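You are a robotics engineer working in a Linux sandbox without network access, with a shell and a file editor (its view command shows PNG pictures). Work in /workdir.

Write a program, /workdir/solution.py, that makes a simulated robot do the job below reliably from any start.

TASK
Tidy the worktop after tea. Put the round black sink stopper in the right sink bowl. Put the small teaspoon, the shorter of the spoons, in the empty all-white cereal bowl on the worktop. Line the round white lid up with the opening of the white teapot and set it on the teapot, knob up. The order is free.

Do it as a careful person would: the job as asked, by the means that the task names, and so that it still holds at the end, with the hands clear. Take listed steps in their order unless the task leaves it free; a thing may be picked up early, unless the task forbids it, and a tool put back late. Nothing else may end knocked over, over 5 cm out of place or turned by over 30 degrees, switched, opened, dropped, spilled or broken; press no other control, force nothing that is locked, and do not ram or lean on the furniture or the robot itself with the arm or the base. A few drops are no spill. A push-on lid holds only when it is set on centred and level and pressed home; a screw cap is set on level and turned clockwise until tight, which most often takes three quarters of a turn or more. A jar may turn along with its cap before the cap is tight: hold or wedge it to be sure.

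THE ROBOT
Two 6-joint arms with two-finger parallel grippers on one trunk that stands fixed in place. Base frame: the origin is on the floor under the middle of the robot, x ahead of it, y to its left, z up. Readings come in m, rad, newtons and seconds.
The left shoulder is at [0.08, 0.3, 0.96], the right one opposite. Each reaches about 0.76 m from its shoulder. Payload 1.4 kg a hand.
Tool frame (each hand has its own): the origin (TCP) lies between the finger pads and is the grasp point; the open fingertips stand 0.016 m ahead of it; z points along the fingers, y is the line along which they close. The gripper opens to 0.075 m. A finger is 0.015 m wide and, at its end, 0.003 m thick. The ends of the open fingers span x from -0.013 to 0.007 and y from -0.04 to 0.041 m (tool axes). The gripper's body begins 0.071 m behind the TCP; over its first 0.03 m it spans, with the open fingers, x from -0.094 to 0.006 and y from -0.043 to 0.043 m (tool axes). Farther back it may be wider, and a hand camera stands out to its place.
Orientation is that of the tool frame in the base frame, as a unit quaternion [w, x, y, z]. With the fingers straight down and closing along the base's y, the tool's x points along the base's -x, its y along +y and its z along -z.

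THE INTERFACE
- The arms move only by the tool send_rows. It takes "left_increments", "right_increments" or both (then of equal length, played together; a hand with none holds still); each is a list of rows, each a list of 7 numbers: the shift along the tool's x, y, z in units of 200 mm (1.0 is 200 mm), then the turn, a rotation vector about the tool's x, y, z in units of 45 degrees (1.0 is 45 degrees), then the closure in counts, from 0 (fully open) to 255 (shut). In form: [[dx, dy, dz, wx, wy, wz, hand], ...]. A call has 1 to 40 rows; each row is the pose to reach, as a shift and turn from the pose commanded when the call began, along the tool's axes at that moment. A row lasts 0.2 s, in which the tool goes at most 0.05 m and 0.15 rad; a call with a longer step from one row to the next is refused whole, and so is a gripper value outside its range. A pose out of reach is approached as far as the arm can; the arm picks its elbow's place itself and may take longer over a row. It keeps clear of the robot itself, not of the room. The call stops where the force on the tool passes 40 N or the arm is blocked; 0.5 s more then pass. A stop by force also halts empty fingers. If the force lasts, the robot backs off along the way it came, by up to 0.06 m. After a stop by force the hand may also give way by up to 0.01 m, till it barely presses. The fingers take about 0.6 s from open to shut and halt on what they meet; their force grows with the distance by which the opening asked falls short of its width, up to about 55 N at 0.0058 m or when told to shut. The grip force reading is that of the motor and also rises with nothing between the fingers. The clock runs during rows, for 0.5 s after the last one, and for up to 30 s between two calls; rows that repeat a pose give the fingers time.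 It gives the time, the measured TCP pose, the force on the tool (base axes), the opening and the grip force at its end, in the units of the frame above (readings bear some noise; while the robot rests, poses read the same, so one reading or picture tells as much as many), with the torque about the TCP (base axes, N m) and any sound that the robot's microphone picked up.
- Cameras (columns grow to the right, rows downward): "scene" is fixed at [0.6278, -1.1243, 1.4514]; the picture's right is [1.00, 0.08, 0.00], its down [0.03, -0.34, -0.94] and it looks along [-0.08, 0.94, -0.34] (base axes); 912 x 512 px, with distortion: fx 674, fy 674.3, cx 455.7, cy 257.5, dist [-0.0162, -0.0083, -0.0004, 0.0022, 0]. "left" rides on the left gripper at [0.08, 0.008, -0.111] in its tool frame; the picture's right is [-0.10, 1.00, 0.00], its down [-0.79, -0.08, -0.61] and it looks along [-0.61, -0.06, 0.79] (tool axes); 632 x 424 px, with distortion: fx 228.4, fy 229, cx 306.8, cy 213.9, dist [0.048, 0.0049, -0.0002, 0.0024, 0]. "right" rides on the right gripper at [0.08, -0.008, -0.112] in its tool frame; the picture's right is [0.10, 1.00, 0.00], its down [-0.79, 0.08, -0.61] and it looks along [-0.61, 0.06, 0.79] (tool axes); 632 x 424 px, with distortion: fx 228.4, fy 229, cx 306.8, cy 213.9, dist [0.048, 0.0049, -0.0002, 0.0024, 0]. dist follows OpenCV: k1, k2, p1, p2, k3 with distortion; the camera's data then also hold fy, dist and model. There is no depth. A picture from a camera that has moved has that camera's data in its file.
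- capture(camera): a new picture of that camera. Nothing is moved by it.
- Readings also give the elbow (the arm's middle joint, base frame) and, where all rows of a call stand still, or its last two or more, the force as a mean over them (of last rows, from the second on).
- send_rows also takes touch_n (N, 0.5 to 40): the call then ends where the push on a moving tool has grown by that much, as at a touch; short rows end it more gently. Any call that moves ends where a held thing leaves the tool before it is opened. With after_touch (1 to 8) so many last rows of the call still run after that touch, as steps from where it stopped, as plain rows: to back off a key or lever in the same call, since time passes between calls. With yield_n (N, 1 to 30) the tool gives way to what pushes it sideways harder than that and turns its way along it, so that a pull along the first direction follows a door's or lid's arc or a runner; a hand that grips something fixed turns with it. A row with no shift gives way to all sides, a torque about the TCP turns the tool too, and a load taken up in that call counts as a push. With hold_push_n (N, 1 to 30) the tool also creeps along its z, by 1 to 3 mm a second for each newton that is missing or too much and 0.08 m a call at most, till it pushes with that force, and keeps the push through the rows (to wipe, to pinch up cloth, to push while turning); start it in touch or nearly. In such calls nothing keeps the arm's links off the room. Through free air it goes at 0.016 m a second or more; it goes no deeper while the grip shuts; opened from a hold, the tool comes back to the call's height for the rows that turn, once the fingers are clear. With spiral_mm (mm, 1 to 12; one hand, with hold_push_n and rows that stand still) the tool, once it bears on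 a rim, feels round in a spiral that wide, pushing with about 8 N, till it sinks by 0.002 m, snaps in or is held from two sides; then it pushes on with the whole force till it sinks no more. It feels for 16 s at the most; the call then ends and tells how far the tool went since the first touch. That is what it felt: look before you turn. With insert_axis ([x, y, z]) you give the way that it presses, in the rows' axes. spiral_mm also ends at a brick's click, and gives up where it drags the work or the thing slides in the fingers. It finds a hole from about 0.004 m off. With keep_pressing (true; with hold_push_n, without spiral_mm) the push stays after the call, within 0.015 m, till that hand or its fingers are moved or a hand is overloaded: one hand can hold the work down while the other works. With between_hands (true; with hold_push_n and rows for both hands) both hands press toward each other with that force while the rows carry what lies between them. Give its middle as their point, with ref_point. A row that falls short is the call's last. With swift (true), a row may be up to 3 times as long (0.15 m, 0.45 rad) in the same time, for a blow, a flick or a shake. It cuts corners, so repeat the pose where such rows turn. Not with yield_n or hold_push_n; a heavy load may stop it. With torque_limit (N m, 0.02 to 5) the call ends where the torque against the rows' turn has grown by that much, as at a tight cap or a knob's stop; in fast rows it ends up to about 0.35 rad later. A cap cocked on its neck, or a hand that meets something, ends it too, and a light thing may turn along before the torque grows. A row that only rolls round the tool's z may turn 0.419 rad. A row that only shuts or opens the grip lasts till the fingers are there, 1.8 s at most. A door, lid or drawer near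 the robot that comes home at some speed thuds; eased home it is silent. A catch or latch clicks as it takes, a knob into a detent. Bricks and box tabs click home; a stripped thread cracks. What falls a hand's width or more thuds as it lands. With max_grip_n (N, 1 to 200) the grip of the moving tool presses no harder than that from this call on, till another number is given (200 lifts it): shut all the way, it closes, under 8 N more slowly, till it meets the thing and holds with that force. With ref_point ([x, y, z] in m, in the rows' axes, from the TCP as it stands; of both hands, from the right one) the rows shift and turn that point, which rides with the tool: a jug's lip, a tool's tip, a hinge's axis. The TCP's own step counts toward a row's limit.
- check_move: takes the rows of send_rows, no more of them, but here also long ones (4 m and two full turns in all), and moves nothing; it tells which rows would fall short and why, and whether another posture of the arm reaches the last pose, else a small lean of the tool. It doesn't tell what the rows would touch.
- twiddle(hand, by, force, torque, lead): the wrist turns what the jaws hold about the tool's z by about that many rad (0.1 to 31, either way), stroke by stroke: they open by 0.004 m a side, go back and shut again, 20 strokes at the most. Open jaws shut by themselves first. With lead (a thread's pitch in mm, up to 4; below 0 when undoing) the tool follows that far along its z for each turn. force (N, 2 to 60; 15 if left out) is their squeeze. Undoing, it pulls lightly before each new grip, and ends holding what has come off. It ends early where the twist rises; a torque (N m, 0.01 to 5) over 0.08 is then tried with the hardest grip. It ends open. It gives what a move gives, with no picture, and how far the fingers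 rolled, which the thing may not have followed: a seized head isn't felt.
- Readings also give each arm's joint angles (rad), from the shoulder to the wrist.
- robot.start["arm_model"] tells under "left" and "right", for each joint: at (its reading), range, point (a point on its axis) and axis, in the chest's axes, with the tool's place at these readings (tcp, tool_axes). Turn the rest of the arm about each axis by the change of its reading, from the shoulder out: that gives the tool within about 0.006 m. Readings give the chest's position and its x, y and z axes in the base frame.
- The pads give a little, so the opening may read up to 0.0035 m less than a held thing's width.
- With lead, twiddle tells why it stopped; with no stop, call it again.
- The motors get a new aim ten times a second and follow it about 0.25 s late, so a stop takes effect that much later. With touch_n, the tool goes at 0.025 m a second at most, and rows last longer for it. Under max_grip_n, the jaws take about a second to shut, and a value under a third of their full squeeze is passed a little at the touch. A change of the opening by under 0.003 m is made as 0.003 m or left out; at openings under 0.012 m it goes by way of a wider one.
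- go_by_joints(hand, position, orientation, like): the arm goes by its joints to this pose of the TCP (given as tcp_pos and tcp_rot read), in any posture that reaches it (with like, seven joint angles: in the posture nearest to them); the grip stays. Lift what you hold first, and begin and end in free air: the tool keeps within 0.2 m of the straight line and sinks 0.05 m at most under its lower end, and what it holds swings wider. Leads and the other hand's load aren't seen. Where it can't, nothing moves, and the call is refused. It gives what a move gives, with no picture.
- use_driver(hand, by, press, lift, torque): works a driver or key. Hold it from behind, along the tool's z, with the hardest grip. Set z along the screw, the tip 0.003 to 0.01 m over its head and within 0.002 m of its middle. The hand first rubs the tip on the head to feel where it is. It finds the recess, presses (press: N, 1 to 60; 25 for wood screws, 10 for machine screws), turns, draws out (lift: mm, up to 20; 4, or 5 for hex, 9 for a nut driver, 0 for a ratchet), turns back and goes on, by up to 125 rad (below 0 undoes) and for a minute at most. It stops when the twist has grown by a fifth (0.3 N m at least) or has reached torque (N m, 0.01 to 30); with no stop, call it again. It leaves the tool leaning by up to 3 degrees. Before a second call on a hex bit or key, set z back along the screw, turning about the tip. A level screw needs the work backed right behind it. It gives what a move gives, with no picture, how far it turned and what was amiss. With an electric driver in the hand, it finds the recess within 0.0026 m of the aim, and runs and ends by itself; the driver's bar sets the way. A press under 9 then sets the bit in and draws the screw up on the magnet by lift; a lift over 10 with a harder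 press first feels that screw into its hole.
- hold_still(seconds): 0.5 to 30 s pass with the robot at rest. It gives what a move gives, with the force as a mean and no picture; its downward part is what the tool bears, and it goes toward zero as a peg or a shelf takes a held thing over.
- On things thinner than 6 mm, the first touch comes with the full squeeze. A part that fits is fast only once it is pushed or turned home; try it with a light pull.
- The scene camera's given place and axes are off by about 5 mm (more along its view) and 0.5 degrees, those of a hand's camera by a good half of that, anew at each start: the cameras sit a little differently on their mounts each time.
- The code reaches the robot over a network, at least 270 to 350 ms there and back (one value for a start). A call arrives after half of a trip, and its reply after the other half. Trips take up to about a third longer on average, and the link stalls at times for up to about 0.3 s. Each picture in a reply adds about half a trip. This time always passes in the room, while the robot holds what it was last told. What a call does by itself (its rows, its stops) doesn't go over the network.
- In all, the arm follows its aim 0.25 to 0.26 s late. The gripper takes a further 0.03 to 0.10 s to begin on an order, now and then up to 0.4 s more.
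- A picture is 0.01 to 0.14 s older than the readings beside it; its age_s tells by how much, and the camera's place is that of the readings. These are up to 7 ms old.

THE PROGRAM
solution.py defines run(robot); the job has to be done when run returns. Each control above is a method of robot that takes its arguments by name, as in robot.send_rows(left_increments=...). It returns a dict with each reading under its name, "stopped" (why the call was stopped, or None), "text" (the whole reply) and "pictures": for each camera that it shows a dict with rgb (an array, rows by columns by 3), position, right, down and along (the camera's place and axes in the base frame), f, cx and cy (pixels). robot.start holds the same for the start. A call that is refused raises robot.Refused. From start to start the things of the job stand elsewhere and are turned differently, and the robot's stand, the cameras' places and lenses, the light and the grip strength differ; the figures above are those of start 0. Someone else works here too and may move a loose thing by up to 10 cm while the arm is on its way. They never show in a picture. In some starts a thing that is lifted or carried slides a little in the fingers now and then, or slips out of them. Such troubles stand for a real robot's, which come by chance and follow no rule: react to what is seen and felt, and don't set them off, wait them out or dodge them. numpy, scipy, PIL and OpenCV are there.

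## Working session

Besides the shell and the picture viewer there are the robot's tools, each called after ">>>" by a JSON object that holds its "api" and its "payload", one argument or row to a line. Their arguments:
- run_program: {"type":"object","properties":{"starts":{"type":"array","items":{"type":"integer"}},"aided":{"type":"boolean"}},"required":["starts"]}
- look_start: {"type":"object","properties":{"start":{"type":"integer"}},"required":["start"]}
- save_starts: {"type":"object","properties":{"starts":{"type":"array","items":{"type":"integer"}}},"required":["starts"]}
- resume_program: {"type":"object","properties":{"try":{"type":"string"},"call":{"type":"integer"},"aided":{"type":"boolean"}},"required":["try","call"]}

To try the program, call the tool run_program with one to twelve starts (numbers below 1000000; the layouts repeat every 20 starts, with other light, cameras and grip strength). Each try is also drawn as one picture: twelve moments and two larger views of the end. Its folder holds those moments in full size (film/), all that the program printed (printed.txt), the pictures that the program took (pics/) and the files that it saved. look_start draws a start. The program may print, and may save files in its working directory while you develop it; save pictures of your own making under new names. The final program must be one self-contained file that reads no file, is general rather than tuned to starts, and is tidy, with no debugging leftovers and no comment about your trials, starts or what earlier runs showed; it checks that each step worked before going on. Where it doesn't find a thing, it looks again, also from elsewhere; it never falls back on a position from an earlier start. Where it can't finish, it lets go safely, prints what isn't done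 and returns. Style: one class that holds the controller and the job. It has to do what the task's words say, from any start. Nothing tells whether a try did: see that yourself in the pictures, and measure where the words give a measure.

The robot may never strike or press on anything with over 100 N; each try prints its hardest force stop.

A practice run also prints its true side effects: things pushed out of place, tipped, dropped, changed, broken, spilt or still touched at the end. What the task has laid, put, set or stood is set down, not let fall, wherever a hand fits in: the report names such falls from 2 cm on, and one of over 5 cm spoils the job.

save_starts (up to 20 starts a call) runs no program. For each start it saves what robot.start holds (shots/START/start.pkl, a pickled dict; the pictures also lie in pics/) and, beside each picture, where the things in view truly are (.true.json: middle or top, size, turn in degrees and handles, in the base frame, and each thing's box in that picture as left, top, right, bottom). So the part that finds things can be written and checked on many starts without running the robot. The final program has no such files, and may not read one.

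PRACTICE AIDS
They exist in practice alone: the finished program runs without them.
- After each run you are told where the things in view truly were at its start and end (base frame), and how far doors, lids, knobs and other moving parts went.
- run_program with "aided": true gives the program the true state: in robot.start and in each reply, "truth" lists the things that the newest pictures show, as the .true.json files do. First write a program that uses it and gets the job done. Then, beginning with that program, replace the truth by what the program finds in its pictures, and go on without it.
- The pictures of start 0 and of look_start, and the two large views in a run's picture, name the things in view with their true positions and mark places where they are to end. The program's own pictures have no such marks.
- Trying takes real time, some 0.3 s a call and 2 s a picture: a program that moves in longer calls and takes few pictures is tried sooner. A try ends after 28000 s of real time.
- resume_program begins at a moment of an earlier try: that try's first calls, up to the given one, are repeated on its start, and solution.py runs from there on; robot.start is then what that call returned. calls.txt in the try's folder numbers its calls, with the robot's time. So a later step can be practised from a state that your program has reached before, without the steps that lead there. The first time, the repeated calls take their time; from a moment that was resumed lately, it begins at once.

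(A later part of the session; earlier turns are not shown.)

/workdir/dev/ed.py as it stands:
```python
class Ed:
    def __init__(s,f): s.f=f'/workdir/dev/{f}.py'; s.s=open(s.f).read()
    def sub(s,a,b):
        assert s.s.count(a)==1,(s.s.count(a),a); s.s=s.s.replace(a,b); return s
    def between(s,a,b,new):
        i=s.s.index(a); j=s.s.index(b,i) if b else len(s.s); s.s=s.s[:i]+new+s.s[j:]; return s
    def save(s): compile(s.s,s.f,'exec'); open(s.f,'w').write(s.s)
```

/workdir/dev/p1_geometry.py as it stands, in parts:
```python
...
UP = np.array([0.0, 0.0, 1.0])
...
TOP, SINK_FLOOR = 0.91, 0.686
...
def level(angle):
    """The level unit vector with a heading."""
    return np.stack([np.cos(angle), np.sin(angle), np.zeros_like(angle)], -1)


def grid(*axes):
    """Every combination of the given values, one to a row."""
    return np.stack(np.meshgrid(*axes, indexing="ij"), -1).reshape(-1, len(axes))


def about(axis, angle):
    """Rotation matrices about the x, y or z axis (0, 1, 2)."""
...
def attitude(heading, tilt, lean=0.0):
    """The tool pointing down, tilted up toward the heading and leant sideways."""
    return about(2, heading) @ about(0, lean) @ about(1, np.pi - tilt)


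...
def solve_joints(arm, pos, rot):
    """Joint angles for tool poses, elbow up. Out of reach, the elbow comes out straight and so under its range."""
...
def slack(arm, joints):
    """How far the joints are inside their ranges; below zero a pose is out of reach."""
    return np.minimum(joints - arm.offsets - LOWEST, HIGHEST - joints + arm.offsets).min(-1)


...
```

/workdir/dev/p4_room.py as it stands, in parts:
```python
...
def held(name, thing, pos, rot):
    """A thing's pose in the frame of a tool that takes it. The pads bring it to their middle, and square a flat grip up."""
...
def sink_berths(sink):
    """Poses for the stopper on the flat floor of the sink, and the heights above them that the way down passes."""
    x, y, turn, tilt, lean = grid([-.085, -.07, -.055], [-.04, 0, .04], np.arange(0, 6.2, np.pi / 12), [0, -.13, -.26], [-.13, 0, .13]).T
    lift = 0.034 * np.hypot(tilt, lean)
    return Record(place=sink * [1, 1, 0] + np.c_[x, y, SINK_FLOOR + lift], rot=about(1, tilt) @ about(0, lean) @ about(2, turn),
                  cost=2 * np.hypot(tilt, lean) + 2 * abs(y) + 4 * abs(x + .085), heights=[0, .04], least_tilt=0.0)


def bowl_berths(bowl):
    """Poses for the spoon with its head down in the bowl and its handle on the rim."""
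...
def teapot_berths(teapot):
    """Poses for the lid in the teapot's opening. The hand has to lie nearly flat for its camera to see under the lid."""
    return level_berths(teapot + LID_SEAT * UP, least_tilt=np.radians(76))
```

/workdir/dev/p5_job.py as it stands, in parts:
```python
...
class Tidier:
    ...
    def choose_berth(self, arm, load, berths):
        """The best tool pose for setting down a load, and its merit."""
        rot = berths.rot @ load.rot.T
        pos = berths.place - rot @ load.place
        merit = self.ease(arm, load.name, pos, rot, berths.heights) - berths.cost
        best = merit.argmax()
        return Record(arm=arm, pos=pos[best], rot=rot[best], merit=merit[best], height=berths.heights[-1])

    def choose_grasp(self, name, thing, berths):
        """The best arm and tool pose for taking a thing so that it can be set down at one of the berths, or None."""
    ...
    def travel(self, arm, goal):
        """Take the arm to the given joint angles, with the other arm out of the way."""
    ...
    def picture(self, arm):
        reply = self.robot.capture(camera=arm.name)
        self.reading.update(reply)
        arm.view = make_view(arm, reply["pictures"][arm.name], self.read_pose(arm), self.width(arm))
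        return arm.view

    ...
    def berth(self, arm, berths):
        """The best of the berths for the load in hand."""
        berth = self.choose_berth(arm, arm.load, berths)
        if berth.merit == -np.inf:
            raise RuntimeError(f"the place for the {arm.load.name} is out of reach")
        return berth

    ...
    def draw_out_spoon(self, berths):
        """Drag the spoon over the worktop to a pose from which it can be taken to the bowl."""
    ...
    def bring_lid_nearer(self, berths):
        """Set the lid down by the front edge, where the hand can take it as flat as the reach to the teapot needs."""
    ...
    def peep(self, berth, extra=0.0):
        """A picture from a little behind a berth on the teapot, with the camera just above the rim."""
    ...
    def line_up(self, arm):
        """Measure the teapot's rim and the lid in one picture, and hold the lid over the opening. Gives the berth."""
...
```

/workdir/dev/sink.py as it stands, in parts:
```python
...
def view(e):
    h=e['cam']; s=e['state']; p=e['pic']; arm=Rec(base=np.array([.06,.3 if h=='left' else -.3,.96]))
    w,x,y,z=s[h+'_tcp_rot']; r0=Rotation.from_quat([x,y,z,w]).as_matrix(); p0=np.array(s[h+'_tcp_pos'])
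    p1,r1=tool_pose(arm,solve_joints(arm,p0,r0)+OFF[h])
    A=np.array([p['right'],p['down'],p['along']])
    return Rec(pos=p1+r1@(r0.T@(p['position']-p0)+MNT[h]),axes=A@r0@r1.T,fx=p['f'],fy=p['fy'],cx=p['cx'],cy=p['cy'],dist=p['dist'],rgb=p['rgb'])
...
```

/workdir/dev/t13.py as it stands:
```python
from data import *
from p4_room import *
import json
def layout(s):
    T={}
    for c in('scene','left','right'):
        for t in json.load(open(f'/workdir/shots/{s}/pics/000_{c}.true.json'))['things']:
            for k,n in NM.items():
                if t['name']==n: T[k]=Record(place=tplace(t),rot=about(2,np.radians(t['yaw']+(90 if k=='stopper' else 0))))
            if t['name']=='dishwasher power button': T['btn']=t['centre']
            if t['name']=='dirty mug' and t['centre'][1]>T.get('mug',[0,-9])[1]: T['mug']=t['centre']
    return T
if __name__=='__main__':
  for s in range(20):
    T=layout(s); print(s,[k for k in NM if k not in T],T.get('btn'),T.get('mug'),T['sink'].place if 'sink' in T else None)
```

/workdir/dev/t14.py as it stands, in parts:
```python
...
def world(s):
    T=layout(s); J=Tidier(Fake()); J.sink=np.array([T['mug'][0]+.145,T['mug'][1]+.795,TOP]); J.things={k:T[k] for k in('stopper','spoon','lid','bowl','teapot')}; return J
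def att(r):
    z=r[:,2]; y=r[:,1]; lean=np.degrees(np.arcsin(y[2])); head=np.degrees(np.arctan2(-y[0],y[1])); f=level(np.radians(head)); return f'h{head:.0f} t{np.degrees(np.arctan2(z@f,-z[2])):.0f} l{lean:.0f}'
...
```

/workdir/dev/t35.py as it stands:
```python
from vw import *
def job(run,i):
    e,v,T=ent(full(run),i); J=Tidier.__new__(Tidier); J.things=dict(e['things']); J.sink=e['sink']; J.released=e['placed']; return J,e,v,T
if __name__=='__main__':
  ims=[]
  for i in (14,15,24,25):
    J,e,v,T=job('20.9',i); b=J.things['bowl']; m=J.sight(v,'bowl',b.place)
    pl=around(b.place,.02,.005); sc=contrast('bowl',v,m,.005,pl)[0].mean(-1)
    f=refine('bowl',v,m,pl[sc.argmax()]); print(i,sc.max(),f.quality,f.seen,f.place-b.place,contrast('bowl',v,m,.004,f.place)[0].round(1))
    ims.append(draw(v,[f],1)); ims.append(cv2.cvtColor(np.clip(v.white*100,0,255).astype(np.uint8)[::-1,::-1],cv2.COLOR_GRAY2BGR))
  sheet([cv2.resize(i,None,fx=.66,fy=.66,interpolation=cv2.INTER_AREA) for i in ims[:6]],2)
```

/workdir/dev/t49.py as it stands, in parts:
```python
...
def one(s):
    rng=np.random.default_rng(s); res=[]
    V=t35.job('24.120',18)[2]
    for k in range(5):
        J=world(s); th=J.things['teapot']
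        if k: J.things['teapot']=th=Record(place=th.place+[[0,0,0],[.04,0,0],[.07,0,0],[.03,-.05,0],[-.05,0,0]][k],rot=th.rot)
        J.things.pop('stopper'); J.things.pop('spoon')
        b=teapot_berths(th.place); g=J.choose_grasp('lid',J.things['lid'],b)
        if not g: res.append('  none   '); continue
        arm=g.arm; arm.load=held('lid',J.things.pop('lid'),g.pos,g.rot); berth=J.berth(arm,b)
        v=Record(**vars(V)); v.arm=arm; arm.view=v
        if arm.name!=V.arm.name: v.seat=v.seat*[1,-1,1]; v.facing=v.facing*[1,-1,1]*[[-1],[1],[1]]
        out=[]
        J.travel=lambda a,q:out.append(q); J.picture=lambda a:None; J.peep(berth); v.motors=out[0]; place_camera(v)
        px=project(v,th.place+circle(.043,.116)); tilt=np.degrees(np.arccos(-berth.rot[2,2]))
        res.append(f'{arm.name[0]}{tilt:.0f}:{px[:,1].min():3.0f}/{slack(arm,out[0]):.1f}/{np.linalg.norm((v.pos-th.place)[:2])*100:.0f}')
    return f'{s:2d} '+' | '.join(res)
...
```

```bash
cd /workdir/dev; python - <<'E'
from ed import Ed
Ed('p5_job').between('    def peep(self, berth, extra=0.0):','    def line_up(','''    def peep(self, berth, extra):
        """A picture from a little behind a berth on the teapot, with the camera just above the rim or so much higher."""
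        heading = np.arctan2(berth.rot[1, 2], berth.rot[0, 2])
        rot = attitude(heading, PEEP_TILT - 5.5 * extra)
        height = TOP + PEEP_HEIGHT + extra - (rot @ berth.arm.view.seat)[2]
        for back in (0.05, 0.065, 0.08, 0.095, 0.11):
            joints = solve_joints(berth.arm, np.r_[(berth.pos - back * level(heading))[:2], height], rot)
            if slack(berth.arm, joints) > 0.05:
                break
        self.travel(berth.arm, joints)
        return self.picture(berth.arm)

''').sub('''# How high a hand waits over a grasp, and how high over the worktop the camera stands to look across the teapot's rim.
HOVER, PEEP = 0.045, 0.158
''','''# How high a hand waits over a grasp.
HOVER = 0.045
# To look across the teapot's rim: the camera's height over the worktop, and the tool's tilt that keeps the rim in the picture.
PEEP_HEIGHT, PEEP_TILT = 0.158, np.radians(73.5)
''').sub("        for _ in range(6):\n            if name not in self.released","        for _ in range(9):\n            if name not in self.released").save()
E
sed -i 's/J.peep(berth); v.motors=out\[0\]/J.peep(berth,float(sys.argv[1])); v.motors=out[0]/' t49.py; OMP_NUM_THREADS=1 python t49.py 0 | sed -n '1p;7,8p;11,12p;14p;20p'; OMP_NUM_THREADS=1 python t49.py .03 | sed -n '1p;7,8p;11,12p;14p;20p'
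cat > t50.py <<'E'
from t14 import *
from multiprocessing import Pool
ST=[(.725,.177),(.725,.227),(.725,.277),(.725,.327),(.675,.327),(.675,.177),(.625,.177),(.625,.327)]
def one(s):
    out=[]
    for st in ST:
        res=''
        J=world(s); d=np.r_[st,TOP]-J.sink; J.sink=J.sink+d; J.things={k:Record(place=t.place+d,rot=t.rot) for k,t in J.things.items()}
        for n in ('stopper','spoon','lid'):
            b={'stopper':lambda:sink_berths(J.sink),'spoon':lambda:bowl_berths(J.things['bowl'].place),'lid':lambda:teapot_berths(J.things['teapot'].place)}[n]()
            if J.choose_grasp(n,J.things[n],b): res+='.'; J.things.pop(n); continue
            for f in('grip','hover','lower','follow','recover','put','take_back'): setattr(J,f,lambda *a:None)
            try:
                if n=='spoon': J.draw_out_spoon(b); res+='d' if J.choose_grasp(n,J.things[n],b) else 'D'
                elif n=='lid':
                    def take(n,bb):
                        if not J.choose_grasp(n,J.things[n],bb): raise RuntimeError
                    J.take=take; J.berth=lambda *a:None; J.bring_lid_nearer(b); res+='n'
                else: res+='X'
            except RuntimeError: res+='X'
            J.things.pop(n)
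        out.append(res)
    return f'{s:2d} '+' '.join(out)
if __name__=='__main__': print(ST); print('\n'.join(Pool(2).map(one,range(20),1)))
E
OMP_NUM_THREADS=1 timeout 500 python t50.py
```

```text
 0 r82: 32/0.4/19 | r90: 42/0.1/20 |   none    | r82: 32/0.3/19 | r82: 32/0.7/19
 6 r90: 42/0.2/20 |   none    |   none    | r94: 50/0.2/22 | r82: 32/0.5/19
 7 l82: 32/0.5/19 | l86: 32/0.1/19 | l94: 50/0.1/22 | l90: 42/0.1/20 | l82: 32/0.8/19
10 r82: 32/0.2/19 | r94: 50/0.1/22 |   none    | r86: 42/0.2/20 | r82: 32/0.6/19
11 r82: 32/0.5/19 | r86: 32/0.1/19 | r94: 50/0.1/22 | r78: 32/0.4/19 | r82: 32/0.8/19
13 r82: 32/0.4/19 | r90: 42/0.1/20 |   none    | r86: 42/0.1/20 | r82: 32/0.7/19
19 l82: 32/0.5/19 | l86: 42/0.2/20 |   none    | r86: 32/0.1/19 | l82: 32/0.8/19
 0 r82: 58/0.1/22 | r90: 75/-0.0/25 |   none    | r82: 67/0.2/24 | r82: 32/0.3/19
 6 r90: 75/0.1/25 |   none    |   none    | r94: 75/-0.2/25 | r82: 46/0.1/21
 7 l82: 46/0.1/21 | l86: 75/0.2/25 | l94: 80/-0.3/26 | l90: 75/0.0/25 | l82: 32/0.4/19
10 r82: 67/0.2/24 | r94: 80/-0.3/25 |   none    | r86: 75/0.2/25 | r82: 32/0.2/19
11 r82: 46/0.2/21 | r86: 75/0.2/25 | r94: 81/-0.3/26 | r78: 57/0.2/22 | r82: 32/0.5/19
13 r82: 58/0.1/22 | r90: 75/0.0/25 |   none    | r86: 77/-0.3/25 | r82: 32/0.3/19
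19 l82: 46/0.1/21 | l86: 75/0.2/25 |   none    | r86: 75/0.2/25 | l82: 32/0.4/19
[(0.725, 0.177), (0.725, 0.227), (0.725, 0.277), (0.725, 0.327), (0.675, 0.327), (0.675, 0.177), (0.625, 0.177), (0.625, 0.327)]
 0 .X. .X. .X. .X. ... ... ... ...
 1 ... ... ... ... ... ... ... ...
 2 .X. .X. .X. .X. ... ... ... ...
 3 ..X ..X ..X ..X ..n ... ... ...
 4 ... ... ... ... ... ... ... ...
 5 ... ... ... ... ... ... ... ...
 6 ... ... ... ... ... ... ... ...
 7 ... ... ... ... ... ... ... ...
 8 ... ... ... ... ... ... ... ...
 9 ... ... ... ... ... ... ... ...
10 ... ..X ..X ..X ... ... ... ...
11 ... ... ... ... ... ... ... ...
12 ... ... ... ... ... ... ... ...
13 ... .X. .X. .d. ... ... ... ...
14 ... ... ... ... ... ... ... ...
15 ... ... ... ... ... ... ... ...
16 ... ... ..n ..n ... ... ... ...
17 ... ... ... ... ... ... ... ...
18 ... ... ... ... ... ... ... ...
19 ... ... .X. .X. ... ... ... ...
```

```bash
cd /workdir/dev; cat > t51.py <<'E'
from t14 import *
from multiprocessing import Pool
import p4_room
def berths(bowl,slopes,rolls):
    turn, slope, roll = grid(np.arange(0, 6.2, np.pi / 12), np.radians(slopes), np.radians(rolls)).T
    rot = about(2, turn) @ about(1, slope) @ about(0, roll)
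    rim = bowl - 0.072 * level(turn) + 0.072 * UP
    return Record(place=rim + rot[..., 0] * (0.138 * np.cos(slope) - 0.066)[:, None], rot=rot,
                  cost=4 * (slope - np.radians(33)) ** 2 + roll ** 2, heights=[0, .03, .07], least_tilt=0.0)
def one(a):
    s,st=a; out=[]
    for slopes,rolls,hs in (([20,27,33,40],[-30,-15,0,15,30],[0,.03,.07]),([20,27,33,40],[-60,-45,-30,-15,0,15,30,45,60],[0,.03,.07]),([20,27,33,40],[-75,-60,-45,-30,-15,0,15,30,45,60,75],[0,.03,.06])):
        J=world(s); d=np.r_[st,TOP]-J.sink; J.sink=J.sink+d; J.things={k:Record(place=t.place+d,rot=t.rot) for k,t in J.things.items() if k!='stopper'}
        b=berths(J.things['bowl'].place,slopes,rolls); b.heights=hs; t0=time.time(); g=J.choose_grasp('spoon',J.things['spoon'],b)
        if g:
            ld=held('spoon',J.things.pop('spoon'),g.pos,g.rot); p=J.choose_berth(g.arm,ld,b); R=p.rot@ld.rot
            out.append(f'{g.arm.name[0]} {g.merit:4.1f} [{att(g.rot)} > yaw{np.degrees(np.arctan2(R[1,0],R[0,0])):.0f} s{-np.degrees(np.arcsin(R[2,0])):.0f} r{np.degrees(np.arctan2(R[2,1],R[2,2])):.0f}] {time.time()-t0:.0f}s')
        else: out.append(f'NONE {time.time()-t0:.0f}s')
    return f'{s:2d} {st} '+' | '.join(out)
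if __name__=='__main__': print('\n'.join(Pool(2).map(one,[(s,st) for s in (0,2,13,19,7,8) for st in ((.675,.277),(.725,.227),(.725,.277))],1)))
E
OMP_NUM_THREADS=1 timeout 550 python t51.py
```

```text
 0 (0.675, 0.277) r  1.9 [h83 t45 l0 > yaw-165 s20 r0] 0s | r  1.9 [h83 t45 l0 > yaw-165 s20 r0] 0s | r  1.9 [h83 t45 l0 > yaw-165 s20 r0] 1s
 0 (0.725, 0.227) NONE 0s | NONE 0s | NONE 1s
 0 (0.725, 0.277) NONE 0s | NONE 0s | NONE 1s
 2 (0.675, 0.277) r  0.5 [h-70 t45 l10 > yaw-165 s27 r0] 0s | r  0.5 [h-70 t45 l10 > yaw-165 s27 r0] 1s | r  1.0 [h-70 t35 l10 > yaw-165 s33 r0] 1s
 2 (0.725, 0.227) NONE 0s | NONE 0s | NONE 1s
 2 (0.725, 0.277) NONE 0s | NONE 0s | NONE 1s
13 (0.675, 0.277) r  1.1 [h17 t65 l-5 > yaw0 s20 r15] 0s | r  1.1 [h17 t65 l-5 > yaw0 s20 r15] 2s | r  1.9 [h5 t65 l0 > yaw-0 s20 r15] 2s
13 (0.725, 0.227) NONE 0s | NONE 2s | r -4.7 [h29 t66 l-20 > yaw0 s20 r15] 3s
13 (0.725, 0.277) NONE 0s | NONE 1s | NONE 3s
19 (0.675, 0.277) r  2.6 [h-8 t45 l0 > yaw-165 s20 r0] 1s | r  2.6 [h-8 t45 l0 > yaw-165 s20 r0] 2s | r  3.0 [h-8 t35 l0 > yaw-165 s27 r0] 1s
19 (0.725, 0.227) r -4.4 [h4 t57 l20 > yaw180 s20 r0] 1s | r -4.4 [h4 t57 l20 > yaw180 s20 r0] 4s | r -0.1 [h16 t45 l-10 > yaw180 s20 r0] 4s
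19 (0.725, 0.277) NONE 1s | NONE 3s | NONE 4s
 7 (0.675, 0.277) r  3.4 [h35 t25 l0 > yaw-165 s33 r0] 0s | r  3.4 [h35 t25 l0 > yaw-165 s33 r0] 0s | r  3.4 [h35 t25 l0 > yaw-165 s33 r0] 0s
 7 (0.725, 0.227) r  2.6 [h35 t45 l0 > yaw180 s20 r0] 1s | r  2.6 [h35 t45 l0 > yaw180 s20 r0] 2s | r  3.1 [h35 t35 l0 > yaw180 s27 r0] 0s
 7 (0.725, 0.277) r  2.6 [h35 t45 l0 > yaw-165 s20 r0] 1s | r  2.6 [h35 t45 l0 > yaw-165 s20 r0] 2s | r  2.6 [h35 t45 l0 > yaw-165 s20 r0] 2s
 8 (0.675, 0.277) r  3.2 [h76 t25 l0 > yaw-165 s33 r0] 0s | r  3.2 [h76 t25 l0 > yaw-165 s33 r0] 0s | r  3.2 [h76 t25 l0 > yaw-165 s33 r0] 0s
 8 (0.725, 0.227) r  2.3 [h76 t45 l0 > yaw180 s20 r0] 0s | r  2.3 [h76 t45 l0 > yaw180 s20 r0] 0s | r  2.4 [h64 t35 l0 > yaw180 s27 r0] 0s
 8 (0.725, 0.277) r  2.4 [h76 t45 l0 > yaw-165 s20 r0] 0s | r  2.4 [h76 t45 l0 > yaw-165 s20 r0] 0s | r  2.4 [h76 t45 l0 > yaw-165 s20 r0] 0s
```

```bash
cd /workdir; ls; md5sum solution.py solution_clean_v2.py; cd dev; ls; grep -n "def peep" -A45 p5_job.py
```

```text
dev
pics
runs
shots
solution.py
solution_clean_v1.py
solution_clean_v2.py
start0
d0170f3592facd1f71af6904b491b84b  solution.py
d0170f3592facd1f71af6904b491b84b  solution_clean_v2.py
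__pycache__
base.py
build.py
cache_009_start1.pkl
cache_010_start0.pkl
cache_010_start12.pkl
cache_010_start16.pkl
cache_010_start17.pkl
cache_010_start19.pkl
cache_010_start3.pkl
cache_010_start6.pkl
cache_010_start9.pkl
cal.pkl
cal.py
cal2.py
cal_009_start1.pkl
cal_010_start0.pkl
cal_010_start12.pkl
cal_010_start16.pkl
cal_010_start17.pkl
cal_010_start19.pkl
cal_010_start3.pkl
cal_010_start6.pkl
cal_010_start9.pkl
cl.py
core.py
ctl.py
data.py
devtail.py
ed.py
ends.py
fing.py
fing2.py
jm.py
k2.py
kin.py
list.py
m.png
mont.py
o1.txt
o2.txt
old_p5.py
p1_geometry.py
p2_vision.py
p3_marks.py
p3_old.txt
p4_old.txt
p4_room.py
p4_v1.txt
p5_job.py
p5_old.py
p5_v1.txt
patch_cock.py
patch_move.py
patch_spoon.py
plot.py
prof.pkl
prof.py
prof2.pkl
prof2.py
reach.py
sheet.py
sheet0.png
sheet1.png
sheet2.png
sheet3.png
sheet4.png
showlog.py
side.py
sink.py
sm.py
steps.py
survey_search.py
t1.py
t10.py
t11.py
t12.py
t13.py
t14.py
t15.py
t16.py
t17.py
t18.py
t19.py
t2.py
t20.py
t21.py
t22.py
t23.py
t24.pkl
t24.py
t25.py
t26.py
t27.py
t28.pkl
t28.py
t29.py
t3.py
t30.py
t31.py
t32.py
t33.py
t34.py
t35.py
t36.py
t37.py
t38.py
t39.py
t4.py
t40.pkl
t40.py
t41.py
t42.py
t43.py
t44.py
t45.py
t46.py
t47.py
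t48.py
t49.py
t5.py
t50.py
t51.py
t6.py
t7.py
t8.py
t9.py
vw.py
x1.py
zoom.py
669:    def peep(self, berth, extra):
670-        """A picture from a little behind a berth on the teapot, with the camera just above the rim or so much higher."""
671-        heading = np.arctan2(berth.rot[1, 2], berth.rot[0, 2])
672-        rot = attitude(heading, PEEP_TILT - 5.5 * extra)
673-        height = TOP + PEEP_HEIGHT + extra - (rot @ berth.arm.view.seat)[2]
674-        for back in (0.05, 0.065, 0.08, 0.095, 0.11):
675-            joints = solve_joints(berth.arm, np.r_[(berth.pos - back * level(heading))[:2], height], rot)
676-            if slack(berth.arm, joints) > 0.05:
677-                break
678-        self.travel(berth.arm, joints)
679-        return self.picture(berth.arm)
680-
681-    def line_up(self, arm):
682-        """Measure the teapot's rim and the lid in one picture, and hold the lid over the opening. Gives the berth."""
683-        for extra in (0, 0.015, 0.03):
684-            berth = self.berth(arm, teapot_berths(self.things["teapot"].place))
685-            view = self.peep(berth, extra)
686-            self.measure_lid(arm, view)
687-            if rim := self.see_opening(view):
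688-                break
689-            self.aim_at(arm, "teapot", teapot_berths)
690-        else:
691-            raise RuntimeError("the teapot's opening does not show")
692-        self.things["teapot"].place, berths = rim.place, teapot_berths(rim.place)
693-        berths.cost = 10 * np.linalg.norm(berths.rot @ arm.load.rot.T - berth.rot, axis=(1, 2))
694-        self.lid_berth = berth = self.berth(arm, berths)
695-        self.hover(berth)
696-        if not self.measure_lid(arm, self.picture(arm)):
697-            raise RuntimeError("the lid has turned in the fingers")
698-        berth.pos = berths.place[0] - berth.rot @ arm.load.place
699-        return berth
700-
701-    def bring_lid(self):
702-        """Take the lid by its knob and lower it into the opening. It is let go only once it has sunk to its seat."""
703-        berths = teapot_berths(self.known("teapot").place)
704-        if not perched(self.known("lid")) and not self.choose_grasp("lid", self.things["lid"], berths):
705-            self.find("lid")
706-        if perched(self.things["lid"]) or not self.choose_grasp("lid", self.things["lid"], berths):
707-            self.bring_lid_nearer(berths)
708-        arm = self.take("lid", berths)
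709-        for allowance in (0.003, 0.004, 0.005, 0.005):
710-            berth = self.line_up(arm)
711-            stop = self.lower(arm, berth.pos - 0.01 * UP, berth.rot) - 0.01
712-            if -0.007 < stop < allowance:
713-                return self.let_go(arm, berth.height)
714-            self.rise(arm, berth.height - stop)
```

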